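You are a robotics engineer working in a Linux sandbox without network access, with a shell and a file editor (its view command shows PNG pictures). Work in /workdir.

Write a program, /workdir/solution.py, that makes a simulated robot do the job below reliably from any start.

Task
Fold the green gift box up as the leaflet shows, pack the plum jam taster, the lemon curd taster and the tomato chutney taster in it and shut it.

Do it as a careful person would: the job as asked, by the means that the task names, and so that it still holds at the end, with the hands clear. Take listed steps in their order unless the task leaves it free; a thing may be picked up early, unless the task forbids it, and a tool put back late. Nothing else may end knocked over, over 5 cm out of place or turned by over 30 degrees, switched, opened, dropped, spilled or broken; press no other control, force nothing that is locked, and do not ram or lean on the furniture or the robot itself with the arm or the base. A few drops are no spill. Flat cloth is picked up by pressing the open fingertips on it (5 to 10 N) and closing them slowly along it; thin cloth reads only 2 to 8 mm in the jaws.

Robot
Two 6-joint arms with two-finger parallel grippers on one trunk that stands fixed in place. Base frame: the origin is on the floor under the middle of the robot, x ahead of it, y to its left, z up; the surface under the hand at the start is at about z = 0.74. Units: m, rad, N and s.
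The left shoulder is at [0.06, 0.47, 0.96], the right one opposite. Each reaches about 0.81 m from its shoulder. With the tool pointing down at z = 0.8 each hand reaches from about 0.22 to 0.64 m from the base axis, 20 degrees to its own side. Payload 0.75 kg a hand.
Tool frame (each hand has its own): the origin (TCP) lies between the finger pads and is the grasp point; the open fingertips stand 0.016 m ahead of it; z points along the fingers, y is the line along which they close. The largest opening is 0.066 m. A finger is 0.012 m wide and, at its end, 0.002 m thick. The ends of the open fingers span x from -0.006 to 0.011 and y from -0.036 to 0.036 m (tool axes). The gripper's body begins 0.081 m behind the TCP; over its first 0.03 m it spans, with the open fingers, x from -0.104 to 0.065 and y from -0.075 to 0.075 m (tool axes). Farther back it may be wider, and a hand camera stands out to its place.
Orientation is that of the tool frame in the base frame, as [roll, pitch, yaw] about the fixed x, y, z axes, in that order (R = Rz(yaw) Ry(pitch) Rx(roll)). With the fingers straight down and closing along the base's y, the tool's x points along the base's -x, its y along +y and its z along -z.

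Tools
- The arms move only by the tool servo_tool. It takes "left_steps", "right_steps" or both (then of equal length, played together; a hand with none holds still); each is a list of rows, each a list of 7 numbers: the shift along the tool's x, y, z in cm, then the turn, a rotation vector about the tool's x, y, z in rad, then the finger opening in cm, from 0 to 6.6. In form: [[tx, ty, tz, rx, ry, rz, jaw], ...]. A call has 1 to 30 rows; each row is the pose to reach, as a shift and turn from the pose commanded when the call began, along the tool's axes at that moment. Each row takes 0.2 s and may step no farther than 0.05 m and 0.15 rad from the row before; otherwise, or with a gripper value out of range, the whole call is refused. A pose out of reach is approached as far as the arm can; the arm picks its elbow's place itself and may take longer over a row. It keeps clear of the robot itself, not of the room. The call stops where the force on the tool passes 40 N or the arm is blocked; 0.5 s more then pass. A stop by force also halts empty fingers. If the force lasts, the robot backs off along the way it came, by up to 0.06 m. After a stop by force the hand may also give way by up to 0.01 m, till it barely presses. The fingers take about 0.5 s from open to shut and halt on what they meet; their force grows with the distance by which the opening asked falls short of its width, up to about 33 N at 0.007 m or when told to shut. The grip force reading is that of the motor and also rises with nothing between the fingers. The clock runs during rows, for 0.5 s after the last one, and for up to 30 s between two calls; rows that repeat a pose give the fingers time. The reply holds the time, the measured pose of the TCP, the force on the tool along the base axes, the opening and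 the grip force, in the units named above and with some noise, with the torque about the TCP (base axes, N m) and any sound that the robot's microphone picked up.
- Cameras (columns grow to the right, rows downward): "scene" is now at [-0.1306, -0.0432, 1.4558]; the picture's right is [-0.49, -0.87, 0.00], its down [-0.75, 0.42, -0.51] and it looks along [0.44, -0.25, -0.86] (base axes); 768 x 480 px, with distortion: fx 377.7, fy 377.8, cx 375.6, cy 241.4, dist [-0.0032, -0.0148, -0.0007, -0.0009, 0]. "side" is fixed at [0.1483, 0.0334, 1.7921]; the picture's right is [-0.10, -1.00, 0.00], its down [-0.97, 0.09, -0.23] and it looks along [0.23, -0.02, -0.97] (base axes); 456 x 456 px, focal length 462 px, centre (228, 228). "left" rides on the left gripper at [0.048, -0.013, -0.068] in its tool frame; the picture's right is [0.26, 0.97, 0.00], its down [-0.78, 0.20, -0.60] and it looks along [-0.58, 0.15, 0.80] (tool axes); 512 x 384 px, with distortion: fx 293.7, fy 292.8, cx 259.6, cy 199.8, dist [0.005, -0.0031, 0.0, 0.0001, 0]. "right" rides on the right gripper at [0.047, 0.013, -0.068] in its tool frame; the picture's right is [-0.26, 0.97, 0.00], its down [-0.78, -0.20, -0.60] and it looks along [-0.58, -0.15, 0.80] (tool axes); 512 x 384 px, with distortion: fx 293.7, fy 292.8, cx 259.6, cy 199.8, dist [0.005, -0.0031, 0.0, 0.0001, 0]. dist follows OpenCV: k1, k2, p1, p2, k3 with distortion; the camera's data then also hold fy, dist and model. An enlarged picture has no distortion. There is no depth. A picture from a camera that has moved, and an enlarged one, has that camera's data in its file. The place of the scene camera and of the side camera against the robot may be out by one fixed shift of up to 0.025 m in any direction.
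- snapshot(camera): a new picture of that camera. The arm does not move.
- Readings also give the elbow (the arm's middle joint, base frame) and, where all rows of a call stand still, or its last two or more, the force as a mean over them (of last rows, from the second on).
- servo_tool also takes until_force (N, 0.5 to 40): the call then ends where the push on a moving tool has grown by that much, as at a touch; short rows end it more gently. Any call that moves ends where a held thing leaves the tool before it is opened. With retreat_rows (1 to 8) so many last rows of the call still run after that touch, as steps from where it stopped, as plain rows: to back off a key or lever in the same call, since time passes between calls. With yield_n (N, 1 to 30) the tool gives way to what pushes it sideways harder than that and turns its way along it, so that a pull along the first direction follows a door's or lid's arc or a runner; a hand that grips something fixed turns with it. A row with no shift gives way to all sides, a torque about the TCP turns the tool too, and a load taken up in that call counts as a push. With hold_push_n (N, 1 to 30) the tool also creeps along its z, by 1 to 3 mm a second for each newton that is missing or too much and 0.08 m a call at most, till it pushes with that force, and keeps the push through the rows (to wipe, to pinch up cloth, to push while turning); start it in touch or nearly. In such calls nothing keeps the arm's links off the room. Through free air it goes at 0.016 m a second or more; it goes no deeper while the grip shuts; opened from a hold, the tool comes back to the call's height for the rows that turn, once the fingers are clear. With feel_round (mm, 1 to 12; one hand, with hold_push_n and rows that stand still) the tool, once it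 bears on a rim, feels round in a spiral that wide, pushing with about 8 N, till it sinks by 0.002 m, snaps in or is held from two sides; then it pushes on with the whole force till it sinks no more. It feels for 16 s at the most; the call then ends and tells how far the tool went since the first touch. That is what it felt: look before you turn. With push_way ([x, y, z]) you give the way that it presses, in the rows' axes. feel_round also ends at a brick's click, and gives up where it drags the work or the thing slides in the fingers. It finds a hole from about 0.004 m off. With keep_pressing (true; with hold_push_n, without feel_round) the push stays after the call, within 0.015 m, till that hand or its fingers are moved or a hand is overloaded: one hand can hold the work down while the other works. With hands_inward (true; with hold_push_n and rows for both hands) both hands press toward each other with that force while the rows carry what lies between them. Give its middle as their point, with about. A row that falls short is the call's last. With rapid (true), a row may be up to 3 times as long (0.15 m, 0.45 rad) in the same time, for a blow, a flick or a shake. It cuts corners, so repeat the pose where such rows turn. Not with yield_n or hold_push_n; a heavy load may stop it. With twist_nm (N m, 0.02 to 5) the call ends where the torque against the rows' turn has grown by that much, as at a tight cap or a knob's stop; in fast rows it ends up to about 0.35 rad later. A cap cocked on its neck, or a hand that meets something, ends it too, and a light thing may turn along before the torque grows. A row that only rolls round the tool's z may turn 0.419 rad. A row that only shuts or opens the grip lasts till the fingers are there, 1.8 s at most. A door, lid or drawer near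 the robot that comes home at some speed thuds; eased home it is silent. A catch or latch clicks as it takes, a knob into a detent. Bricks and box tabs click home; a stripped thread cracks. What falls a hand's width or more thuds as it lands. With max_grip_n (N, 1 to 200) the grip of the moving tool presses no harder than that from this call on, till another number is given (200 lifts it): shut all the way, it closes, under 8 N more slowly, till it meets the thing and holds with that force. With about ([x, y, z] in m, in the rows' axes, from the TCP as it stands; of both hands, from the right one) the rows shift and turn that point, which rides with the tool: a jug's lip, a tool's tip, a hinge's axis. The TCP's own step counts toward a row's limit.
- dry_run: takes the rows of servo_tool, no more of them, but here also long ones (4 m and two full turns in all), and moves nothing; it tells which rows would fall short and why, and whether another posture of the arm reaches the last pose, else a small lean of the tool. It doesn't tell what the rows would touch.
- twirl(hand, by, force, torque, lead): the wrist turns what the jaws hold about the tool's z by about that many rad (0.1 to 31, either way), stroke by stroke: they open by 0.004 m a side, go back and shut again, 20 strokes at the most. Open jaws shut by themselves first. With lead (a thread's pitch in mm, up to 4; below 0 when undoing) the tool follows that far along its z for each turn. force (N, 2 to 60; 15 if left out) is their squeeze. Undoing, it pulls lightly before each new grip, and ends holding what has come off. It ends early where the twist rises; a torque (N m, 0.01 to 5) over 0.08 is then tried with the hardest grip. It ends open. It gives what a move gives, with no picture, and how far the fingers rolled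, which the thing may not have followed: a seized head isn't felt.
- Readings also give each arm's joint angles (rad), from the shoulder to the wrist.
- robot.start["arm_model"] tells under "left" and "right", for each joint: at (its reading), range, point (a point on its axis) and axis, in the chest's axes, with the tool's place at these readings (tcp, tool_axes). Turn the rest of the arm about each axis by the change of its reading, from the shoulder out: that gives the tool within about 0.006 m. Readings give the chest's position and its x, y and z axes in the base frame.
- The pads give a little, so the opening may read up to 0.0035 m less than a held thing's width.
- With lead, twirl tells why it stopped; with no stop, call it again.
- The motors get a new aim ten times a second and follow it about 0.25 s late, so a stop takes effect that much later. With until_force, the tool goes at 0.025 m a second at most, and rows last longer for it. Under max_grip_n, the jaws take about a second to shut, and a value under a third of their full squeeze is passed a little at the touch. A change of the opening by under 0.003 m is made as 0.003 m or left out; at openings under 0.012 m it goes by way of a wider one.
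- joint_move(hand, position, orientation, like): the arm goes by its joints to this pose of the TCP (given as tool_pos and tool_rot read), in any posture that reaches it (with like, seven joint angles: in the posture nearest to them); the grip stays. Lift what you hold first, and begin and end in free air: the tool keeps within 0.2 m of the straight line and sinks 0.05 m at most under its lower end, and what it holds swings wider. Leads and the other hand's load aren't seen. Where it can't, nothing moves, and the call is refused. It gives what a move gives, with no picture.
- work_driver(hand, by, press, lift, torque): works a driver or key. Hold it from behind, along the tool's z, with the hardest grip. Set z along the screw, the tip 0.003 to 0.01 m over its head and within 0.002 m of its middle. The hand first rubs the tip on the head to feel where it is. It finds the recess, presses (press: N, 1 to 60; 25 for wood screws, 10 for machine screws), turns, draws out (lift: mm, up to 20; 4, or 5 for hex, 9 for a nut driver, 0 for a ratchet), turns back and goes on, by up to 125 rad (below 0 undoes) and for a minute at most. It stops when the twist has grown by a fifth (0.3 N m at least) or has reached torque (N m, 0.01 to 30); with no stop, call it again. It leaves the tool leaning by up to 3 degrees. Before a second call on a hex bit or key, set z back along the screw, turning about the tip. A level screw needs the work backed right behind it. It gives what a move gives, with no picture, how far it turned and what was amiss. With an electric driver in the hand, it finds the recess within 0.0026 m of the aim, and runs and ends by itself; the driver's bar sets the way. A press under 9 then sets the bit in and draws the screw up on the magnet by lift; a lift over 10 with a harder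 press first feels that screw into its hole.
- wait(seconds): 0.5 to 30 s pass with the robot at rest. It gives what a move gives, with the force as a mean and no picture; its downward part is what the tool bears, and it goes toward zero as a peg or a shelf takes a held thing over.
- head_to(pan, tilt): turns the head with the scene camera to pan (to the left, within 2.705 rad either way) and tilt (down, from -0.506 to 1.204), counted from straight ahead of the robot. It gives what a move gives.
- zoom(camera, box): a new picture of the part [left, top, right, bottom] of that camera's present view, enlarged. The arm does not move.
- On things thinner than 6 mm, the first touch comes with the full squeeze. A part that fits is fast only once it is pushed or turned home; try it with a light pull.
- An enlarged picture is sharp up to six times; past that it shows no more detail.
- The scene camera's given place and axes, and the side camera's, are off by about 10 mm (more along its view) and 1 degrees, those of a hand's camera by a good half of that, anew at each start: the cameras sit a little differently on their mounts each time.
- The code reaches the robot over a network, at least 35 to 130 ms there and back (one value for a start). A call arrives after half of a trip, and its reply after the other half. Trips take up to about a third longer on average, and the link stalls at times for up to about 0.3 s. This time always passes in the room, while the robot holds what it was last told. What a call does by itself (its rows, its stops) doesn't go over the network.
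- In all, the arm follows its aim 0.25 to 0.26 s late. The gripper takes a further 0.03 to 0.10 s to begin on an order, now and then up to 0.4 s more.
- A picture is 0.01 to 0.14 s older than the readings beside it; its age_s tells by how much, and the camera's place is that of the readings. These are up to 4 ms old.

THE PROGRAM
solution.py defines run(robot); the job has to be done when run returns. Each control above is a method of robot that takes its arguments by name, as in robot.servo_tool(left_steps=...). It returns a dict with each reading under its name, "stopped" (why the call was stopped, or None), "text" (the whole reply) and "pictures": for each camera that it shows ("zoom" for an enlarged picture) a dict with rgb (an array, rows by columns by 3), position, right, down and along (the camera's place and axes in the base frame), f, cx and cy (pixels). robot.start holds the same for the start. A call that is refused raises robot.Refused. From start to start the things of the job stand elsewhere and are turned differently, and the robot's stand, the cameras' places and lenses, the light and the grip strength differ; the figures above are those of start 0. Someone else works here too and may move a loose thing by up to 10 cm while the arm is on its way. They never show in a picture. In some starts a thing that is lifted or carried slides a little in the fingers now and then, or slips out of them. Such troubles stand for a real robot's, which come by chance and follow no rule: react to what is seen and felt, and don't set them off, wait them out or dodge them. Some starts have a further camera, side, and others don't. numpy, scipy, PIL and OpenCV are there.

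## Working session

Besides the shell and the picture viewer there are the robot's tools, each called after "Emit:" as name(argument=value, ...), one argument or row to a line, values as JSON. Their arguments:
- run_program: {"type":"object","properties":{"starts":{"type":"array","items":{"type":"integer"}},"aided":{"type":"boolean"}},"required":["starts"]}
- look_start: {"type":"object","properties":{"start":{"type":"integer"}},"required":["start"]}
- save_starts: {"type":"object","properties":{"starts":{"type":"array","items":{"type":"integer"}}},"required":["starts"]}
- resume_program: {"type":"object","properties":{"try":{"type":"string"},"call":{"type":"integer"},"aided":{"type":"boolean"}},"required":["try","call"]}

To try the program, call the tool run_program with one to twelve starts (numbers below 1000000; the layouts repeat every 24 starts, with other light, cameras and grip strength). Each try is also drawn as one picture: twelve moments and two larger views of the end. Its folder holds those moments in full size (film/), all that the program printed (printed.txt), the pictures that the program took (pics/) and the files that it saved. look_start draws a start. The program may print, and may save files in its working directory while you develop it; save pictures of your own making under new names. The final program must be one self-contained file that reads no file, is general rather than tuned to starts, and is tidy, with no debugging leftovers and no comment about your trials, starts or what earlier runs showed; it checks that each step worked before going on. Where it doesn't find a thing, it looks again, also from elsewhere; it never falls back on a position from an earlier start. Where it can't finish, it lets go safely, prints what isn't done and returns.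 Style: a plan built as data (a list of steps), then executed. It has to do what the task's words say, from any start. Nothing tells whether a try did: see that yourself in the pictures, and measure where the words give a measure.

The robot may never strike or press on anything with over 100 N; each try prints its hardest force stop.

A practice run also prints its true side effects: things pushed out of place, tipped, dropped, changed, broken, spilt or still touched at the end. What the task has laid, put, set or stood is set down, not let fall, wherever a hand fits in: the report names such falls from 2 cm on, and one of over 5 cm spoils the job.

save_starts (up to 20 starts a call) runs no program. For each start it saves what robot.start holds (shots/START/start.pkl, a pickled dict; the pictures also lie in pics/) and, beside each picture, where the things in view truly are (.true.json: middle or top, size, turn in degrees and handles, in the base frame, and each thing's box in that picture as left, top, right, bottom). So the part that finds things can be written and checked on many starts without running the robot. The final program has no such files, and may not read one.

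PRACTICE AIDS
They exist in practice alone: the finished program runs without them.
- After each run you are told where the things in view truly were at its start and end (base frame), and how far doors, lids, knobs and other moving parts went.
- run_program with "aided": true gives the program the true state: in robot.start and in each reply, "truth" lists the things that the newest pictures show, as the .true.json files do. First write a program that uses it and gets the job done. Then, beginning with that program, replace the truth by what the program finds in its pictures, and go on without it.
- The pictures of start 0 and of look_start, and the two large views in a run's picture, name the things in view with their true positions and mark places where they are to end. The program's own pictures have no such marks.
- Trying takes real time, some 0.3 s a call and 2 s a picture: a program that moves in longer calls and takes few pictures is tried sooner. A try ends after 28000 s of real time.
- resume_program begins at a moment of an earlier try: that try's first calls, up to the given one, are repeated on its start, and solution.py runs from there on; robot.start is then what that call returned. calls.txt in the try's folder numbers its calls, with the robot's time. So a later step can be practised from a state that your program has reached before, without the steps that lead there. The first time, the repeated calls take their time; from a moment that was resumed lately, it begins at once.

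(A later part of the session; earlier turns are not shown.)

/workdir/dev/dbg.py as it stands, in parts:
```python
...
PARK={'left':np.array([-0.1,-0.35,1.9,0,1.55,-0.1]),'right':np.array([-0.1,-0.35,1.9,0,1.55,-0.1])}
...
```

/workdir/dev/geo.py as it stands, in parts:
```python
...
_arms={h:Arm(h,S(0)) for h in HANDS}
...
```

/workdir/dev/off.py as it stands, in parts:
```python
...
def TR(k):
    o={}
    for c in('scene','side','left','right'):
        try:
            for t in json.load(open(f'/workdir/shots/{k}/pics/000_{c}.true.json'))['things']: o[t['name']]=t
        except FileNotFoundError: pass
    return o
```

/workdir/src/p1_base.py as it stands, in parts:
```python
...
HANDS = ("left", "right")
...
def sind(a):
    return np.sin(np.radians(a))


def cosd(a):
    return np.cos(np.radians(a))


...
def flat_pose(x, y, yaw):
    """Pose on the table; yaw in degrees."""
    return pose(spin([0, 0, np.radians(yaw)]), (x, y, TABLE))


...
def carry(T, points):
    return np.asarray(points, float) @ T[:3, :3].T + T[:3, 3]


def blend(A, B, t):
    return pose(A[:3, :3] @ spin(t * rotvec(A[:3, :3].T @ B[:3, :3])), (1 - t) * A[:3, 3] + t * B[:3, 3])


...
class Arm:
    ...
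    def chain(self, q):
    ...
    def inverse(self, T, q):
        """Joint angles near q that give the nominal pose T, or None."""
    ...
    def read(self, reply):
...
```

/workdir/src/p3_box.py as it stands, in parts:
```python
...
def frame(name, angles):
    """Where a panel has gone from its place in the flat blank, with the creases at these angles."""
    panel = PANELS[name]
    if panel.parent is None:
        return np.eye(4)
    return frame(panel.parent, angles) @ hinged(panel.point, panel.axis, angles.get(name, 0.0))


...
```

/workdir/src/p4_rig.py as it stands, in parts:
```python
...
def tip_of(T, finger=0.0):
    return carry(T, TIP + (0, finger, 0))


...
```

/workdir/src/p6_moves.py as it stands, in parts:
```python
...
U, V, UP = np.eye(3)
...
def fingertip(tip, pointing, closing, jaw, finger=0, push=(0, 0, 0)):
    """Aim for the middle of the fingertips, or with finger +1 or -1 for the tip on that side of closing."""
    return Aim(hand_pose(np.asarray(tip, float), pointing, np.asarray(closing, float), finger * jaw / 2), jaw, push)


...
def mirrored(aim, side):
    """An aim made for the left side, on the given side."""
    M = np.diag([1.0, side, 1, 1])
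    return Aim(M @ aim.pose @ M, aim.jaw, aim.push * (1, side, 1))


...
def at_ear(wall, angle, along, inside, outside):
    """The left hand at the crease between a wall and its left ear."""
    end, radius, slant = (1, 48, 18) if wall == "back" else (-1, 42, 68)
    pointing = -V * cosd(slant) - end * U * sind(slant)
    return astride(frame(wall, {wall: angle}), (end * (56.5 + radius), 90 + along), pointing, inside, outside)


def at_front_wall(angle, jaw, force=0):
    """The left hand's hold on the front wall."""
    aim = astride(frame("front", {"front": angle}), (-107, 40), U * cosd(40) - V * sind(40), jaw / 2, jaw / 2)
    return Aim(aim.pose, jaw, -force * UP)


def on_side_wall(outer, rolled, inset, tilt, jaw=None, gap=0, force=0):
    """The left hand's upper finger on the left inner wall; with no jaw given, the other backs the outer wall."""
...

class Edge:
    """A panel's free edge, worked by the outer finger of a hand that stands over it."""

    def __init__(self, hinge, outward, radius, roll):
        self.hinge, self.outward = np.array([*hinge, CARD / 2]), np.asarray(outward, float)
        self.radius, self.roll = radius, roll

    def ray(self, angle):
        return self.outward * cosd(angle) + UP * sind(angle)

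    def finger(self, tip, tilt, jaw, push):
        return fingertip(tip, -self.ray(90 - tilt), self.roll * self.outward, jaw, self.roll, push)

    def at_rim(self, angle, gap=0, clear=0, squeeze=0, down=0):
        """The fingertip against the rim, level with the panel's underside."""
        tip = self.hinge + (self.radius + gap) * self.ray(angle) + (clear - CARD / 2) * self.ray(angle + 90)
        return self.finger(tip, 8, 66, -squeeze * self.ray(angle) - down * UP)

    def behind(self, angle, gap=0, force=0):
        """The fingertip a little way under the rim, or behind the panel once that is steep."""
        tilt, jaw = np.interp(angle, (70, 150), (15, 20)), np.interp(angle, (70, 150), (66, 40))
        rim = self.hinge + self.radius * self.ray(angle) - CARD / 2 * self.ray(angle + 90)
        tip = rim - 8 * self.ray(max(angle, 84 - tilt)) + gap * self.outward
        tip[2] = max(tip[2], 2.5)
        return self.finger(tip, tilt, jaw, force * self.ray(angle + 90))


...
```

```bash
cd /workdir && cat dev/dbg.py dev/geo.py dev/build.sh dev/e27.py dev/e28.py dev/t15.py dev/off.py
```

```text
import pickle
np.set_printoptions(linewidth=200, suppress=True, precision=1)
def short(n): return ''.join(w[0] for w in n.split()[3:])
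def truth_box(reply):
    b=[t for t in reply['truth'] if t['name']=='green gift box'][0]
    return flat_pose(b['centre'][0]*1000,b['centre'][1]*1000,b['yaw']+90),b
def truth_angles(reply,keys=None):
    o={short(t['name']):round(t['now'],1) for t in reply.get('truth',[]) if 'now' in t}
    return ' '.join(f'{k}={v}' for k,v in sorted(o.items()) if (keys is None and abs(v)>=0.5) or (keys and k in keys))
PARK={'left':np.array([-0.1,-0.35,1.9,0,1.55,-0.1]),'right':np.array([-0.1,-0.35,1.9,0,1.55,-0.1])}
class Exp:
    def __init__(s,robot,cal=True):
        s.rig=Rig(robot); s.robot=robot; s.B=truth_box(robot.start)[0]; s.log=[]
    def calibrate(s):
        rig=s.rig
        rig.turn_head(carry(s.B,(30,0,0)))
        views={h:[] for h in HANDS}
        for h in HANDS: rig.swing(h,PARK[h])
        for h,sg in(('left',1),('right',-1)):
            arm=rig.arms[h]
            for tip,tilt,az,roll,jaw in [((-90,60,150),0,0,0,66),((-60,90,110),30,-90,40,66),((-60,110,110),40,-90,-30,66),((20,110,130),20,-120,80,66),((-90,40,120),15,-90,-30,40)]:
                T=s.B@hand_pose(np.array(tip)*(1,sg,1),toward(tilt,az*sg),np.array([0,1.,0]))@pose(spin([0,0,np.radians(roll*sg)]))
                rig.move({h:[Aim(T,jaw)]},pace=38,free=True)
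                views[h].append(rig.look(h))
            rig.swing(h,PARK[h])
            arm.mount=fit_mount(views[h])
            for v in views[h]:
                _,v.rim=fit_blank(v,inv(v.read_pose@arm.mount)@s.B)
        B,res=calibrate(list(rig.arms.values()),views,s.B)
        print('cal',res,[len(v.rim[0]) for h in HANDS for v in views[h]],(inv(s.B)@B)[:3,3],yaw_of(B)-yaw_of(s.B))
        s.B=B
        for a in rig.arms.values(): a.read(rig.reply); a.goal=a.true_pose(a.want)
        v=rig.look_at(carry(B,BLANK_RIM[0])); T,_=fit_blank(v,inv(v.pose)@B); rig.scene_error=inv(v.given)@B@inv(T)
        rig.scene.pose=rig.scene.given@rig.scene_error
        pickle.dump(dict(B=B,se=rig.scene_error,arms={h:(a.offset,a.droop,a.mount,a.learnt) for h,a in rig.arms.items()}),open('cal.pkl','wb'))
    def aim(s,tip,z,y,jaw=None,finger=0,push=(0,0,0)):
        return Aim(s.B@hand_pose(np.array(tip,float),z,np.array(y,float),finger),jaw,s.B[:3,:3]@np.array(push,float))
    def go(s,left=None,right=None,settle=False,**kw):
        P={h:(v if isinstance(v,list) else [v]) for h,v in(('left',left),('right',right)) if v is not None}
        s.rig.move(P,free=settle,**kw)
        if settle: s.rig.settle(list(P))
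    def show(s,tag,hands='l',finger=0,keys=None):
        out=tag
        for h in HANDS:
            a=s.rig.arms[h]
            if h[0] in hands:
                out+=f" {h[0]} goal{np.round(tip_of(inv(s.B)@a.goal,finger)).astype(int)} at{tip_of(inv(s.B)@a.pose,finger)} F{np.round(s.B[:3,:3].T@a.force).astype(int)}"
                s.log.append(dict(tag=tag,h=h,q=a.q,aim=a.aim,want=a.want,slip=a.slip,push=a.push,F=a.force,M=s.rig.reply[h+'_ft_torque']))
        T,b=truth_box(s.rig.reply)
        print(out,'| box',np.round(carry(inv(s.B),np.array(b['centre'])*1000)).astype(int),round(yaw_of(T)-yaw_of(s.B)),b['tilt'],truth_angles(s.rig.reply,keys))
    def look(s,at=(0,0,30),w=130):
        return s.rig.look_at(carry(s.B,np.array(at)+np.array([[0,w,0],[0,-w,0]])))
class Counted:
    def __init__(s,robot,n=0): s.__dict__.update(robot=robot,n=n)
    def __getattr__(s,k):
        v=getattr(s.robot,k)
        if k in('start','Refused'): return v
        def f(**kw):
            s.n+=1
            return v(**kw)
        return f
import sys, io
class _P(pickle.Pickler):
    def persistent_id(s,o):
        if isinstance(o,Counted): return ('robot',)
        if isinstance(o,type) and globals().get(o.__name__) is o: return ('cls',o.__name__)
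        return None
def save(obj,robot,tag=''):
    with open(f'ck{robot.n}.pkl','wb') as f: _P(f).dump(obj)
    print('CK',robot.n,tag)
def load(run,n,robot):
    c=Counted(robot,n)
    class U(pickle.Unpickler):
        def persistent_load(s,p): return c if p[0]=='robot' else globals()[p[1]]
    return U(open(f'/workdir/runs/{run}/ck{n}.pkl','rb')).load(),c
def arc(d,H,e,tilt=8,jaw=66,roll=1):
    """H hinge point (u,v), e outward unit (u,v): returns aim maker for the outer finger"""
    e=np.array([*e,0.]); up=np.array([0,0,1.]); H=np.array([*H,1.5])
    def L(r,al,f=0,fz=0,h=0,dz=0,tilt=tilt,side=0,jaw=jaw,fin=1):
        dd=e*cosd(al)+up*sind(al); n=up*cosd(al)-e*sind(al)
        z=-e*sind(tilt)-up*cosd(tilt)
        if side: z=spin(e*np.radians(side))@z
        return d.aim(H+r*dd+(h-1.5)*n+dz*up,z,roll*e,jaw,fin*roll*jaw/2,push=-f*dd-fz*up)
    return L
def relocate(d,guess=None,quiet=False):
    rig=d.rig; B=d.B if guess is None else guess
    view=rig.look_at(carry(B,BLANK_RIM[0])*1.0)
    points,along,outward=BLANK_RIM
    x=np.zeros(3); C=inv(view.pose)
    at_=lambda x: C@B@twist([x[0],x[1],0,0,0,x[2]])
    for reach in(30,20,12,8,5,3,3):
        M=at_(x); at,normal=view.normals(carry(M,points),along@M[:3,:3].T,outward@M[:3,:3].T)
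        found,score=find_edges(view.green,at,normal,reach,card_to_wood); g=score>1
        res=lambda x: np.sum((view.pixels(carry(at_(x),points[g]))-found[g])*normal[g],1)
        x,_=solve_robust(res,x,np.array([15,15,0.05]),max(0.7,reach/3))
    d.B=B@twist([x[0],x[1],0,0,0,x[2]])
    T=truth_box(rig.reply)[0]
    if not quiet: print('box',d.B[:2,3],round(yaw_of(d.B),1),'truth',T[:2,3],round(yaw_of(T)),'n',int(np.sum(np.abs(res(x))<1.2)))
def away(d,*hands):
    for h in hands or HANDS: d.rig.swing(h,PARK[h])
def turn2(d,to,P=16,u=-5):
    def A(B,sg,z,f=0):
        tilt=10 if sg>0 else 28
        return Aim(B@hand_pose(np.array([u,sg*135,z]),toward(tilt,-90*sg),np.array([sg*1.,0,0])),50,(0,0,-f))
    both=lambda L,**k: d.go(left=[A(B,1,z,f) for B,z,f in L],right=[A(B,-1,z,f) for B,z,f in L],**k)
    B=d.B
    for h,sg in(('left',1),('right',-1)): d.rig.travel(h,A(B,sg,130).pose)
    both([(B,12,0)],settle=True)
    both([(B,4,0),(B,4,P)]+[(blend(B,to,t),4,P) for t in(.25,.5,.75,1)],pace=6)
    both([(to,4,0),(to,15,0),(to,130,0)],pace=20)
def true_box(d):
    d.B=truth_box(d.rig.reply)[0]; print('box',d.B[:2,3],yaw_of(d.B))
def lift(d,hand,dz=120):
    T=d.rig.arms[hand].goal
    d.go(**{hand:[Aim(T),Aim(pose(p=(0,0,12))@T),Aim(pose(p=(0,0,dz))@T@pose(p=(0,0,-20)))]},pace=20)
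def pin(d,at=(0,-60),hand='right',tilt=30,P=20,jaw=60,az=90,high=130):
    sg=1 if hand=='left' else -1
    z=toward(tilt,-az*sg); y=np.cross(z,(0,0,1.))*-1
    A=lambda h,f=0: d.aim((*at,h),z,y,jaw,push=(0,0,-f))
    d.rig.travel(hand,A(high).pose@pose(p=(0,0,-20)))
    d.go(**{hand:[A(16)]},settle=True); d.go(**{hand:[A(3+5*sind(tilt)),A(3+5*sind(tilt),P)]},pace=4); d.show('pin',hand[0])
    return A
def pusher(d,H,e,R,s=12,roll=1):
    e=np.array([*e,0.]); up=np.array([0,0,1.]); H=np.array([*H,1.5])
    def P(al,tilt=15,jaw=66,f=0,out=0):
        dd=e*cosd(al)+up*sind(al); n=up*cosd(al)-e*sind(al)
        b=max(al,90-tilt-6)
        p=H+R*dd-1.5*n-s*(e*cosd(b)+up*sind(b))+out*e
        p[2]=max(p[2],2.5)
        return d.aim(p,-e*sind(tilt)-up*cosd(tilt),roll*e,jaw,roll*jaw/2,push=f*n)
    return P
def placed(B,a): return Aim(B@a.pose,a.jaw,B[:3,:3]@a.push)
def play(d,hand,aims,**k): d.go(**{hand:[placed(d.B,a) for a in aims]},**k)
def goto(d,hand,a): d.rig.travel(hand,d.B@a.pose)
def dwell(d,t=8): d.rig.note(d.robot.wait(seconds=t))
def hook(d,hand,E,top,F=5,sh=lambda t:None):
    goto(d,hand,E.at_rim(0,5,120))
    play(d,hand,[E.at_rim(0,5,8)],settle=True)
    play(d,hand,[E.at_rim(0,5,0.3)],pace=3); sh('land')
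    play(d,hand,[E.at_rim(0,0,0.6),E.at_rim(0,0,0.3,0,3),E.at_rim(0,0,0.3,F,3)],pace=2,ease=0.004); sh('seat')
    play(d,hand,[E.at_rim(a,squeeze=F) for a in (6,12,20,30,40,50) if a<top]+[E.at_rim(top,squeeze=F)],pace=5,ease=0.005); sh('up')
def press(d,hand,place,tilt,az,jaw,P=24):
    A=lambda h,f=0: pressing(place,1 if hand=='left' else -1,tilt,az,jaw,h,f)
    goto(d,hand,drawn_back(A(0),20,120)); play(d,hand,[A(10)],settle=True); play(d,hand,[A(0),A(0,P)],pace=4)
NAMES={'fw':'front','bw':'back','l':'lid','tf':'flap'}
for _s in('left','right'): NAMES.update({_s[0]+'fe':_s+' front ear',_s[0]+'be':_s+' back ear',_s[0]+'ow':_s+' outer',_s[0]+'wt':_s+' top',_s[0]+'iw':_s+' inner',_s[0]+'lw':_s+' wing'})
def angles_now(d): return {NAMES[short(t['name'])]:t['now'] for t in d.rig.reply.get('truth',[]) if 'now' in t}
def tb(d): d.B=truth_box(d.rig.reply)[0]
def grip(d,hand): return f"w{d.rig.arms[hand].width:.1f} g{d.rig.reply[hand+'_gripper_force']:.0f}"
exec(open('/workdir/dev/off.py').read())
from scipy.spatial import cKDTree
def boxpts(x0,x1,y0,y1,z0,z1,step=6):
    g=[np.linspace(a,b,max(2,int(abs(b-a)/step)+1)) for a,b in((x0,x1),(y0,y1),(z0,z1))]
    return np.stack(np.meshgrid(*g),-1).reshape(-1,3)
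def hand_parts(hand,w):
    P={}
    for sg,n in((1,'f+'),(-1,'f-')):
        L=[]
        for dd in np.r_[np.arange(0,30,1.5),np.arange(30,62,3.)]:
            xs=np.linspace(-1.6-0.35*dd,8.15+0.21*dd,5+int(dd/6)); ys=np.linspace(w/2+0.09*dd,w/2+2.15+0.42*dd,2+int(dd/8))
            L+=[(x,sg*y,16-dd) for x in xs for y in ys]
        L=np.array(L); P[n]=L[L[:,2]<10]; P['t'+n[1]]=L[L[:,2]>=10]
        P['b'+n[1]]=boxpts(-24,24,sg*(w/2+5),sg*(w/2+27),-44,-72,4)
    P['rail']=boxpts(-12,12,-75,75,-72,-85,4)
    P['body']=boxpts(-35,35,-40,40,-81,-200,6)
    P['d405']=np.r_[boxpts(-104,-62,-21,21,-81,-115,4),boxpts(-70,-30,-15,15,-95,-120,5)]
    s=-1 if hand=='left' else 1
    P['cube']=np.r_[boxpts(40,65,s*13-10,s*13+10,-68,-92,4),boxpts(20,50,s*13-4,s*13+4,-80,-95,5)]
    return P
def panel_dist(name,angles,pts):
    """distance of box-frame points to a panel (negative inside)"""
    p=carry(inv(frame(name,angles)),pts); o=PANELS[name].outline
    dz=np.abs(p[:,2]-1.5)-1.5
    a,b=o,np.roll(o,-1,0); e=b-a
    t=np.clip(((p[:,None,:2]-a)*e).sum(-1)/(e*e).sum(-1),0,1)
    de=norm(p[:,None,:2]-(a+t[...,None]*e),axis=-1).min(1); de=np.where(within(o,p),-de,de)
    return np.where((de<0)&(dz<0),np.maximum(de,dz),np.hypot(np.maximum(de,0),np.maximum(dz,0)))
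def ab(n): return ''.join(w[0] for w in n.split()) if ' ' in n else n
def clash(hand,T,w,angles,B,lim=6,leaf=575,other=None):
    """T in base frame"""
    out=[]
    for part,P in hand_parts(hand,w).items():
        W=carry(T,P); L=carry(inv(B),W); D={}
        for n in PANELS: D[ab(n)]=panel_dist(n,angles,L).min()
        D['table']=W[:,2].min()-TABLE
        D['slab']=np.maximum(W[:,0]-177,W[:,2]-833).min()
        D['leaf']=(leaf+0.25*(W[:,2]-TABLE)-W[:,0]).min()
        if other is not None: D['hand']=other.query(W)[0].min()-8
        hit=[f'{k}{v:.0f}' for k,v in D.items() if v<(lim if part[0]!='t' else 0.5)]
        if hit: out.append(part+':'+','.join(hit))
    return ' '.join(out)
def cloud(hand,T,w): return cKDTree(np.vstack([carry(T,P) for P in hand_parts(hand,w).values()]))
_arms={h:Arm(h,S(0)) for h in HANDS}
def check(hand,seq,B,other=None,lim=6,leaf=575):
    """seq of (tag, Aim, angles)"""
    arm=_arms[hand]; q=None; w=66; prev=None
    for tag,aim,ang in seq:
        w=aim.jaw if aim.jaw is not None else w
        if q is None: q=arm.posture(aim.pose)
        else:
            for t in np.linspace(0.1,1,10):
                q=arm.reach(blend(prev,aim.pose,t),q) if q is not None else None
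        prev=aim.pose
        print(f'{tag:>8}',np.round(tip_of(inv(B)@aim.pose)).astype(int),'q',None if q is None else ' '.join(f'{a:.1f}' for a in q),clash(hand,aim.pose,w,ang,B,lim,leaf,other))
def draw(items,angles,B,eye=(-330,330,330),size=420,at=(0,20,60)):
    """items: (hand,T,w); returns image"""
    eye=np.array(eye,float); z=unit(np.array(at)-eye); x=unit(np.cross(z,(0,0,1.))); y=np.cross(z,x); R=np.array([x,y,z]); sc=size/420
    img=np.full((size,size,3),235,np.uint8); zb=np.full((size,size),1e9)
    def splat(P,col):
        c=(P-at)@R.T; px=np.round(c[:,:2]*sc+size/2).astype(int); o=np.argsort(-c[:,2]); px,dz=px[o],c[o,2]
        for dx in(0,1):
          for dy in(0,1):
            X,Y=px[:,0]+dx,px[:,1]+dy; g=(X>=0)&(X<size)&(Y>=0)&(Y<size); X,Y,D=X[g],Y[g],dz[g]; g=D<zb[Y,X]
            zb[Y[g],X[g]]=D[g]; img[Y[g],X[g]]=col
    for n,p in PANELS.items():
        lo,hi=p.outline.min(0),p.outline.max(0); g=boxpts(lo[0],hi[0],lo[1],hi[1],1.5,1.5,1.2); g=g[within(p.outline,g)]
        F=frame(n,angles); k=0.5+0.5*abs(F[:3,2]@unit([0.3,0.5,0.8])); splat(carry(F,g),np.array([90,200,110])*k)
        splat(carry(F,rim_points(p,1)[0]),(0,60,0))
    for hand,T,w in items:
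        for part,P in hand_parts(hand,w).items(): splat(carry(inv(B)@T,P),{'t':(255,0,0),'f':(60,60,60),'b':(110,110,110),'r':(0,0,200),'d':(200,120,0),'c':(160,0,160)}[part[0]])
    return img
def yields(aim,angles,name,parts=('f-','b-','t-'),hand='left',rng=np.arange(-60,30,2.)):
    P=hand_parts(hand,aim.jaw); L=carry(aim.pose,np.vstack([P[k] for k in parts]))
    for a in rng:
        if panel_dist(name,{**angles,name:a},L).min()<0: return a
def qs(h,aims,B):
    arm=_arms[h]; out=[]
    q=arm.posture(B@aims[0].pose)
    if q is None: q=arm.inverse(B@aims[0].pose,[0.8,1.0,1.3,1.7,0.8,-2.0])
    if q is None: return None
    prev=B@aims[0].pose
    for a in aims:
        for t in np.linspace(.1,1,10):
            q=arm.inverse(blend(prev,B@a.pose,t),q)
            if q is None: return None
            out.append(q)
        prev=B@a.pose
    out=np.array(out); return f'q1<{out[:,1].max():.2f} '+' '.join(f'{out[:,j].min():.1f}..{out[:,j].max():.1f}' for j in(3,4,5))
#!/bin/bash
cd /workdir; cat src/p[1-8]*.py dev/dbg.py dev/$1 > solution.py; python3 -c "import solution"
def run(robot):
    d,robot=load('025_start0',50,robot)
    K=('bw','l','llw','lbe')
    sh=lambda t: d.show(t,'l',d.rig.arms['left'].width/2,K)
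    d.show('pin','r')
    E=Edge((85,90),V,51.5,1)
    hook(d,'left',E,33,sh=sh)
    play(d,'left',[E.at_rim(30),E.at_rim(20,8),E.at_rim(10,14)],pace=8); sh('off')
    play(d,'left',[drawn_back(fork(0,-66,0,-32),0,12),drawn_back(fork(0,-64,0,-32),0,2)],settle=True); sh('beside')
    play(d,'left',[fork(0,-55,0,-32),fork(0,-4,0,-32)],pace=6); sh('in')
    for s in [(12,0,0,-30,66,3),(25,8,3,-24,66,3),(45,15,8,-12,66,3),(60,18,12,0,66,3),(75,18,15,10,40,3),(85,18,15,14,10,3)]:
        play(d,'left',[fork(*s)],pace=6); sh(str(s[0]))
    d.look((60,40,50),150)
    dwell(d,4)
    play(d,'left',[fork(75,18,15,10,40),fork(60,18,12,0),fork(35,15,8,-12),fork(35,-75,8,-12)],pace=10); sh('off')
    save(d,robot,'stage1')
def run(robot):
    d,robot=load('034_start0',114,robot)
    K=('fw','bw','l','llw','lbe','rbe')
    sh=lambda t: d.show(t,'l',d.rig.arms['left'].width/2,K)
    E=Edge((-55,40),-U,64,-1)
    play(d,'left',[E.behind(12,10)]+[E.behind(a) for a in (12,20,30,45,60,75,90,105,120,131)],pace=8); dwell(d); sh('front')
    play(d,'left',[E.behind(a) for a in (110,90,70,60)]+[drawn_back(E.behind(60),20,110)],pace=12)
    lift(d,'right'); tb(d); d.look((0,60,50),200)
    press(d,'right',(0,-152),45,90,60)
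    goto(d,'left',drawn_back(fork(34,-75,18,-8),10,110))
    play(d,'left',[fork(34,-75,18,-8)],settle=True); save(d,robot,'beside')
    play(d,'left',[fork(34,18,18,-8)],pace=10); sh('in')
    for s in [(60,15,18,0,66,2),(75,12,18,14,30,3),(85,12,18,28,9,3),(100,12,18,24,10,3),(115,12,18,22,14,3),(130,12,20,23,24,4),(141,12,22,24,36,6)]:
        play(d,'left',[fork(*s)],pace=6)
        if s[0]==85: dwell(d,4)
        sh(str(s[0]))
    dwell(d); sh('dwell'); d.look((0,60,50),200)
    play(d,'left',[fork(120,12,20,20,40),fork(95,12,18,10,50),fork(65,12,18,0,60),fork(65,-75,18,0,60)],pace=10); sh('off')
    lift(d,'left'); lift(d,'right'); tb(d); save(d,robot,'walls')
exec(open('/workdir/dev/geo.py').read())
print(_arms['left'].limits[[1,3,5]].round(3).tolist())
E=[(78,70,-30,36),(78,25,-30,36),(80,25,-6,12),(82,22,22,8),(85,4,30,7),(88,-19,28,4),(88,-19,11.5,1.5),(88,-19,44,6)]
RF=[mirrored(fork(*s),-1) for s in[(36,-75,20,-8),(36,18,20,-8),(60,18,20,-2),(88,18,20,0,20)]]
I=[on_side_wall(*s) for s in[(0,20,14,45,0,20),(0,20,14,45,0),(35,28,14,45,10),(75,45,16,45,55),(90,62,18,45),(90,80,20,35),(90,100,20,30)]]
II=[on_side_wall(*s) for s in[(52,55,20,15,66),(90,62,18,15),(90,100,20,15),(90,125,20,10),(90,150,20,4),(90,180,18,0)]]
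for x,yaw in((375,0),(375,-15),(375,-25),(335,0),(335,-15),(335,-25)):
    B=flat_pose(x,215,yaw); print(x,yaw)
    print('  Rfork',qs('right',RF,B),'| Lback',qs('left',[at_ear('back',*s) for s in E],B),'| Lfront',qs('left',[at_ear('front',*s) for s in E],B))
    print('  Li',qs('left',I,B),'| Lii',qs('left',II,B),'| Rfront',qs('right',[mirrored(at_ear('front',*s),-1) for s in E],B),'| Ri',qs('right',[mirrored(a,-1) for a in I],B))
import pickle,json,sys
exec(''.join(open(f'/workdir/src/{f}').read() for f in sorted(__import__('os').listdir('/workdir/src')) if f[0]=='p' and f[1] in '12345678'))
exec(open('/workdir/dev/dbg.py').read())
S=lambda k: pickle.load(open(f'/workdir/shots/{k}/start.pkl','rb'))
def TR(k):
    o={}
    for c in('scene','side','left','right'):
        try:
            for t in json.load(open(f'/workdir/shots/{k}/pics/000_{c}.true.json'))['things']: o[t['name']]=t
        except FileNotFoundError: pass
    return o
```

```bash
cd /workdir && ls runs | tail -5; ls runs/039_start0 runs/039_start0/pics runs/039_start0/film; ls pics; cat runs/039_start0/printed.txt | tail -20
```

```text
035_start0
036_start0
037_start0
038_start0
039_start0
runs/039_start0:
calls.txt
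ck131.pkl
ck145.pkl
film
film.png
pics
printed.txt
solution.py

runs/039_start0/film:
00_188s.png
01_198s.png
02_198s.png
03_211s.png
04_211s.png
05_224s.png
06_224s.png
07_236s.png
08_236s.png
09_254s.png
10_254s.png
11_263s.png

runs/039_start0/pics:
160_zoom.json
160_zoom.png
185_zoom.json
185_zoom.png
a.png
b.png
blank_raw.png
charts.png
m.png
m0.png
m1.png
m2.png
m3.png
front l goal[25 40 60] at[24.4 38.5 58.2] F[-5  2  3] | box [ 2 -2  1] 0 0 bw=43.7 fw=130.3 lbe=20.7 rbe=0.1
CK 131 beside
in l goal[92 73 23] at[92.6 72.4 24.2] F[ 3  0 -4] | box [0 0 2] 0 0 bw=43.6 l=-0.2 lbe=20.7 llw=0.7 rbe=0.1
60 l goal[79 76 37] at[78.7 72.8 38.1] F[ 5 -1 -3] | box [0 0 4] 0 1 bw=59.8 l=-0.2 lbe=20.7 llw=0.7 rbe=0.1
75 l goal[69 79 42] at[63.3 77.  42.8] F[-2  0  1] | box [-8  2  5] 3 2 bw=66.4 l=-0.5 lbe=14.8 llw=0.7 rbe=0.0
85 l goal[63 79 44] at[56.9 79.1 42.6] F[-3  0  1] | box [-10   3   4] 4 2 bw=72.2 l=-0.5 lbe=-25.5 llw=0.7 rbe=-0.0
100 l goal[50 80 44] at[47.4 79.7 43. ] F[ 5 -1 -3] | box [-9  3  4] 3 1 bw=88.1 l=0.1 lbe=-20.9 llw=0.7 rbe=-0.0
115 l goal[41 79 42] at[39.7 83.3 41.3] F[ 6  1 -2] | box [-17   3   2] 6 0 bw=82.6 l=-0.2 lbe=-7.3 llw=0.7 rbe=-0.0
130 l goal[33 80 37] at[32.1 82.  36.7] F[ 5  2 -1] | box [-23   4   2] 8 0 bw=82.5 l=0.1 lbe=-3.6 llw=0.7 rbe=-0.0
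141 l goal[27 80 32] at[25.1 82.7 31.4] F[6 5 1] | box [-23   4   2] 8 0 bw=91.7 lbe=-3.6 llw=3.4 rbe=-0.0
dwell l goal[27 80 32] at[23.8 82.8 31.3] F[5 4 1] | box [-24   4   2] 8 0 bw=92.1 lbe=-3.6 llw=2.8 rbe=-0.0
off l goal[ 88 161  64] at[ 87.8 161.3  62.4] F[-1  0 -2] | box [-24   4   2] 8 0 l=0.0 lbe=-3.6 llw=0.5 rbe=-0.0
CK 145 walls
```

View /workdir/start0/pics/000_scene.png

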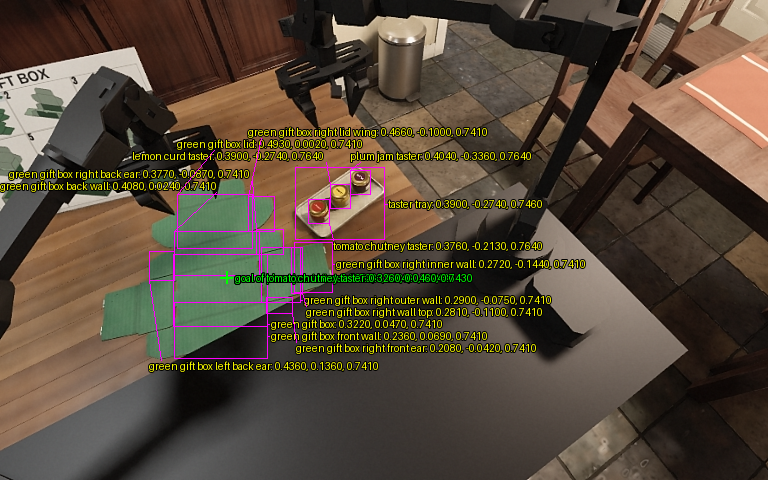

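View /workdir/runs/039_start0/film.png

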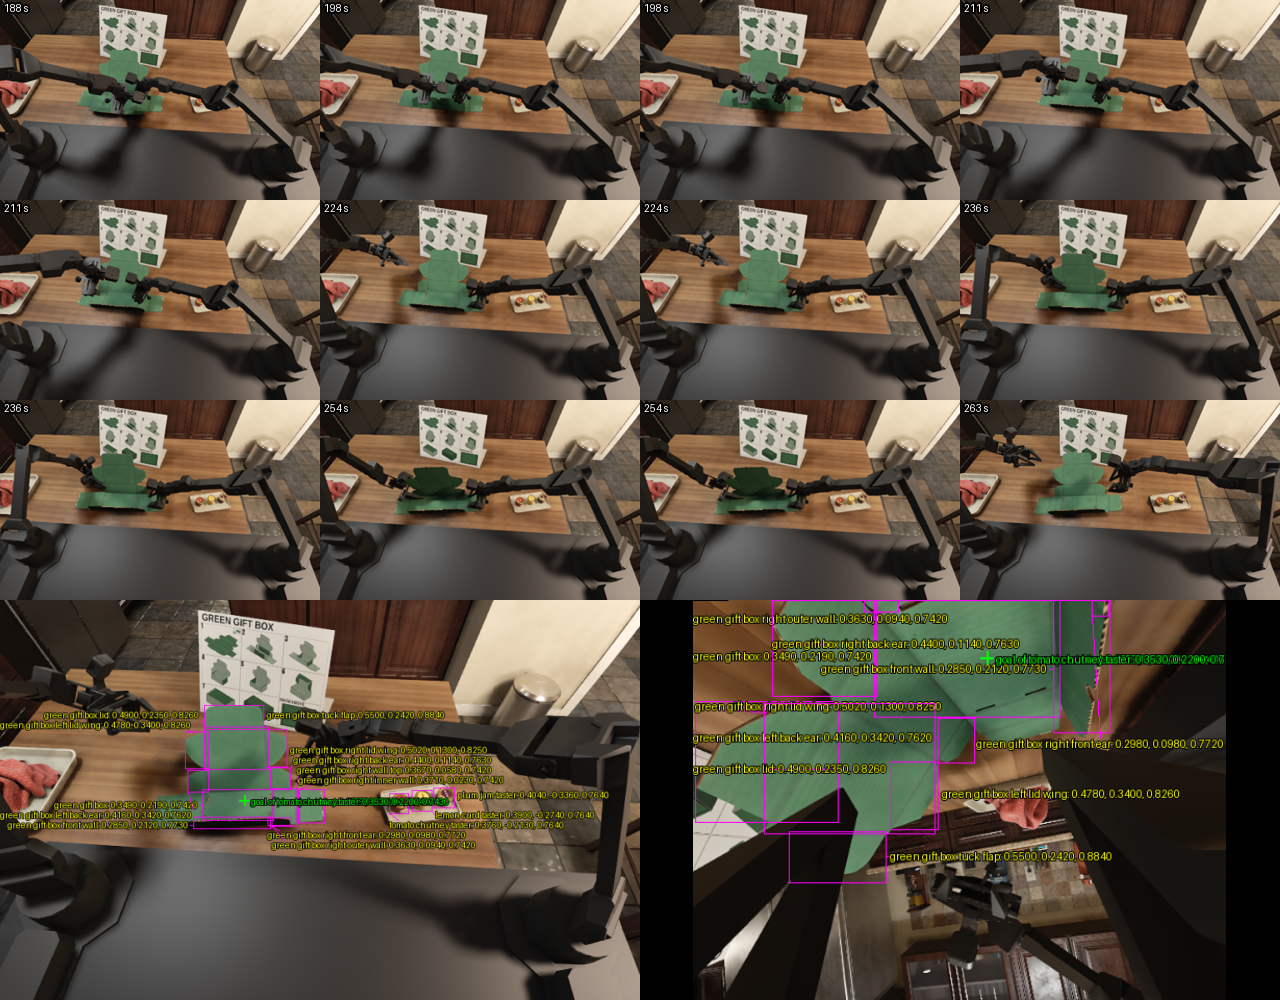

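```bash
cd /workdir && python3 - <<'EOF'
import re
s=open('src/p6_moves.py').read()
a=s.index('def at_front_wall'); b=s.index('class Edge')
s=s[:a]+'''def on_side_wall(outer, rolled, inset, tilt, lean, jaw=None, gap=0, force=0):
    """The left hand's upper finger on the left inner wall; with no jaw given, the other backs the outer wall."""
    F = frame("left inner", {"left outer": outer, "left top": rolled / 2, "left inner": rolled / 2})
    ray = lambda angle: V * cosd(angle) + UP * sind(angle)
    tip = carry(F, (5, 226.7, 0)) - inset * ray(max(outer + rolled, 114 - tilt)) + gap * V
    tip = tip + 2 * ray(-tilt) * (outer + rolled < 170)
    tip[2] = max(tip[2], 4.5)
    return fingertip(tip, U * sind(lean) - ray(90 - tilt) * cosd(lean), ray(-tilt),
                     (95 - tip[1]) / cosd(tilt) if jaw is None else jaw, -1, force * F[:3, 2])


'''+s[b:]
open('src/p6_moves.py','w').write(s)
EOF
cat > dev/t16.py <<'EOF'
exec(open('/workdir/dev/geo.py').read())
def qs2(h,aims,B):
    arm=_arms[h]; res=[]; seen=[]
    for seed3 in(0,1.5,-1.5):
      for s4 in (0.8,-0.8):
        for s5 in(0,2,-2):
            wrist=carry(B@aims[0].pose,(0,0,-200))-arm.points[0]
            seed=np.array([arm.zero[0],0.4,1.0,seed3,s4,s5]); now=arm.chain(seed)[2][4]-arm.points[0]
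            seed[0]+=np.arctan2(wrist[1],wrist[0])-np.arctan2(now[1],now[0])
            q=arm.inverse(B@aims[0].pose,seed)
            if q is None: continue
            q=(q+np.pi)%(2*np.pi)-np.pi
            if q[2]<0.05 or any(np.abs(q-s).max()<0.01 for s in seen): continue
            seen.append(q); out=[]; prev=B@aims[0].pose
            for a in aims:
                for t in np.linspace(.1,1,10):
                    q=arm.inverse(blend(prev,B@a.pose,t),q) if q is not None else None
                    out.append(q)
                prev=B@a.pose
            if q is None: continue
            out=np.array(out); m=min((out-arm.limits[:,0]).min(),(arm.limits[:,1]-out).min())
            res.append((min(m,0.1)-0.001*np.abs(out[:,3]).max(),f'm{m:.2f} q1<{out[:,1].max():.2f} '+' '.join(f'{out[:,j].min():.1f}..{out[:,j].max():.1f}' for j in(3,4,5))))
    return max(res)[1] if res else None
if __name__=='__main__':
  EB=lambda a:[(a,70,-22,28),(a,20,-22,28),(a+4,14,-6,12),(a+8,14,24,12),(a+10,2,28,14),(a+12,-19,26,10),(a+14,-19,11.5,1.5),(a+14,-19,44,6)]
  EF=[(76,70,-30,36),(76,25,-30,36),(78,25,-6,12),(80,22,22,8),(82,4,30,7),(85,-19,28,4),(85,-19,11.5,1.5),(85,-19,44,6)]
  I=lambda l:[on_side_wall(*s[:4],l,*s[4:]) for s in[(0,20,14,42,0,20),(0,20,14,42,0),(35,28,14,45,10),(75,45,16,45,55),(90,62,18,45),(90,80,20,35),(90,100,20,30)]]
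  II=lambda l:[on_side_wall(*s[:4],l,*s[4:]) for s in[(52,55,16,40,40),(75,60,16,40,60),(90,65,18,40),(90,80,20,35),(90,100,20,25),(90,125,20,12),(90,150,20,4),(90,180,18,0)]]
  M=lambda L:[mirrored(a,-1) for a in L]
  for x,y,yaw in((375,230,-15),(335,230,0),(335,230,-15),(335,230,-25),(310,230,-15)):
    B=flat_pose(x,y,yaw); print(x,y,yaw)
    print('  Rback',qs2('right',M([at_ear('back',*s) for s in EB(46)]),B),'| Rfront',qs2('right',M([at_ear('front',*s) for s in EF]),B))
    print('  Ri0',qs2('right',M(I(0)),B),'| Ri15',qs2('right',M(I(15)),B))
  for x,y,yaw in((335,180,0),(335,140,0),(335,140,-15),(335,110,0)):
    B=flat_pose(x,y,yaw); print(x,y,yaw)
    print('  Rii',qs2('right',M(II(33)),B),'| Lii',qs2('left',II(33),B),'| Li',qs2('left',I(0),B))
    print('  Lback',qs2('left',[at_ear('back',*s) for s in EB(46)+[(88,-19,11.5,1.5)]],B),'| Lfront',qs2('left',[at_ear('front',*s) for s in EF],B))
EOF
python3 dev/t16.py
```

```text
375 230 -15
  Rback m0.01 q1<1.21 -1.2..-1.1 -0.9..-0.7 1.4..1.6 | Rfront None
  Ri0 m0.07 q1<1.15 0.1..2.1 0.2..0.9 -0.8..1.3 | Ri15 m0.11 q1<1.11 0.5..2.9 -0.8..-0.1 -1.5..0.9
335 230 0
  Rback m-0.25 q1<1.47 1.6..1.7 0.8..1.1 -1.5..-1.1 | Rfront m0.10 q1<1.13 -0.2..0.1 0.5..1.0 -0.4..-0.1
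  Ri0 m0.08 q1<1.14 0.3..1.5 0.5..1.0 -0.5..1.0 | Ri15 m0.20 q1<1.02 -0.1..2.4 0.1..0.7 -1.3..1.3
335 230 -15
  Rback m0.09 q1<1.13 -1.0..-0.9 -1.0..-0.7 1.2..1.4 | Rfront m0.03 q1<1.19 -0.4..-0.1 0.7..1.1 -0.0..0.4
  Ri0 m0.19 q1<1.03 0.1..2.4 0.2..0.8 -1.1..1.3 | Ri15 m0.20 q1<1.03 0.7..2.8 -0.8..-0.2 -1.4..0.9
335 230 -25
  Rback m0.19 q1<1.04 -0.6..-0.5 -1.0..-0.6 0.9..1.1 | Rfront None
  Ri0 m-0.04 q1<1.02 0.3..3.1 -0.7..-0.1 -1.5..1.4 | Ri15 m0.14 q1<1.08 1.3..2.7 -0.9..-0.4 -1.1..0.5
310 230 -15
  Rback m0.13 q1<1.09 -0.9..-0.8 -1.0..-0.7 1.1..1.3 | Rfront m0.09 q1<1.13 -0.4..-0.1 0.7..1.0 0.0..0.4
  Ri0 m0.24 q1<0.98 0.1..2.6 0.1..0.7 -1.2..1.4 | Ri15 m0.23 q1<0.99 0.8..2.8 -0.7..-0.2 -1.3..0.8
335 180 0
  Rii m0.09 q1<1.13 -1.7..-0.6 0.3..1.2 1.5..3.0 | Lii m0.33 q1<0.32 -0.8..1.5 -0.6..-0.3 -0.7..1.3 | Li m0.70 q1<0.52 1.0..1.3 0.6..1.0 -1.2..-0.5
  Lback m0.21 q1<1.01 1.1..1.5 1.3..1.6 -2.8..-1.9 | Lfront m0.23 q1<0.17 -2.3..-0.9 -0.4..-0.2 -0.0..1.3
335 140 0
  Rii m0.26 q1<0.96 1.1..2.5 -1.0..-0.3 -1.5..0.1 | Lii m0.38 q1<0.37 -0.5..1.7 -0.6..-0.3 -0.9..1.2 | Li m0.72 q1<0.50 1.0..1.4 0.6..0.9 -1.2..-0.4
  Lback m0.22 q1<1.01 1.2..1.6 1.2..1.5 -2.8..-1.8 | Lfront m0.30 q1<0.22 -2.4..-0.7 -0.3..-0.1 -0.1..1.5
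335 140 -15
  Rii m0.16 q1<1.06 1.6..2.5 -1.3..-0.6 -1.4..-0.1 | Lii m0.59 q1<0.37 -1.2..1.4 -0.6..-0.2 -0.8..1.5 | Li m0.58 q1<0.65 0.8..1.1 0.8..1.1 -1.0..-0.4
  Lback m0.02 q1<1.20 1.1..1.3 1.3..1.7 -2.6..-1.6 | Lfront m0.23 q1<0.27 0.7..1.4 0.3..0.5 -2.8..-1.9
335 110 0
  Rii m0.36 q1<0.86 0.9..2.4 -0.9..-0.3 -1.5..0.3 | Lii m0.42 q1<0.41 -0.3..1.9 -0.5..-0.3 -1.0..1.1 | Li m0.72 q1<0.50 1.0..1.4 0.5..0.9 -1.2..-0.3
  Lback m0.21 q1<1.01 1.3..1.7 1.2..1.5 -2.8..-1.8 | Lfront m0.36 q1<0.26 -2.4..-0.6 -0.3..-0.1 -0.1..1.7
```

```bash
cd /workdir && cat > dev/t17.py <<'EOF'
exec(open('/workdir/dev/geo.py').read())
np.set_printoptions(precision=2)
for h in HANDS:
    a=_arms[h]; print(h,a.limits.T, a.zero)
    for q in (PARK[h],[0,-0.5,1.5,0,1.2,0],[0,-0.3,1.4,0,1.2,0],[0,-0.6,1.8,0,0,0]):
        T,ax,p=a.chain(np.array(q,float)); print('  ',q,'elbow',p[2].round(),'wrist',p[4].round(),'tip',tip_of(T).round(),T[:3,2])
for k in range(0,24,3):
    t=TR(k); L=[v for n,v in t.items() if 'leaflet' in n or 'guide' in n or 'instruction' in n]
    print(k,[(v['name'],v.get('centre'),v.get('size'),v.get('yaw')) for v in L][:1])
print(list(TR(0)))
EOF
python3 dev/t17.py
```

```text
left [[-3.05 -1.82  0.03 -3.05 -1.83 -3.05]
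 [ 3.05  1.22  3.11  3.05  2.2   3.05]] [1.02 0.9  0.38 0.   1.88 1.01]
   [-0.1  -0.35  1.9   0.    1.55 -0.1 ] elbow [  13.  465. 1262.] wrist [ 312.  495. 1268.] tip [ 318.  496. 1053.] [ 0.04  0.   -1.  ]
   [0, -0.5, 1.5, 0, 1.2, 0] elbow [ -31.  470. 1252.] wrist [ 221.  470. 1414.] tip [ 394.  470. 1284.] [ 0.81  0.   -0.59]
   [0, -0.3, 1.4, 0, 1.2, 0] elbow [  28.  470. 1264.] wrist [ 296.  470. 1400.] tip [ 454.  470. 1254.] [ 0.75  0.   -0.67]
   [0, -0.6, 1.8, 0, 0, 0] elbow [ -60.  470. 1241.] wrist [ 219.  470. 1350.] tip [ 422.  470. 1425.] [0.93 0.   0.36]
right [[-3.05 -1.82  0.03 -3.05 -1.83 -3.05]
 [ 3.05  1.22  3.11  3.05  2.2   3.05]] [ 0.56  0.05  1.66 -0.    1.45  0.56]
   [-0.1  -0.35  1.9   0.    1.55 -0.1 ] elbow [  13. -465. 1262.] wrist [ 312. -495. 1268.] tip [ 318. -496. 1053.] [ 0.04 -0.   -1.  ]
   [0, -0.5, 1.5, 0, 1.2, 0] elbow [ -32. -470. 1252.] wrist [ 221. -470. 1414.] tip [ 394. -470. 1284.] [ 0.81  0.   -0.59]
   [0, -0.3, 1.4, 0, 1.2, 0] elbow [  28. -470. 1264.] wrist [ 296. -470. 1400.] tip [ 454. -470. 1254.] [ 0.75  0.   -0.67]
   [0, -0.6, 1.8, 0, 0, 0] elbow [ -60. -470. 1241.] wrist [ 219. -470. 1350.] tip [ 422. -470. 1425.] [0.93 0.   0.36]
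0 []
3 []
6 []
9 []
12 []
15 []
18 []
21 []
['green gift box', 'plum jam taster', 'green gift box inside', 'lemon curd taster', 'tomato chutney taster', 'green gift box back wall', 'green gift box right back ear', 'green gift box right outer wall', 'taster tray', 'green gift box right wall top', 'green gift box front wall', 'green gift box lid', 'green gift box right front ear', 'green gift box right lid wing', 'green gift box right inner wall', 'green gift box left back ear']
```

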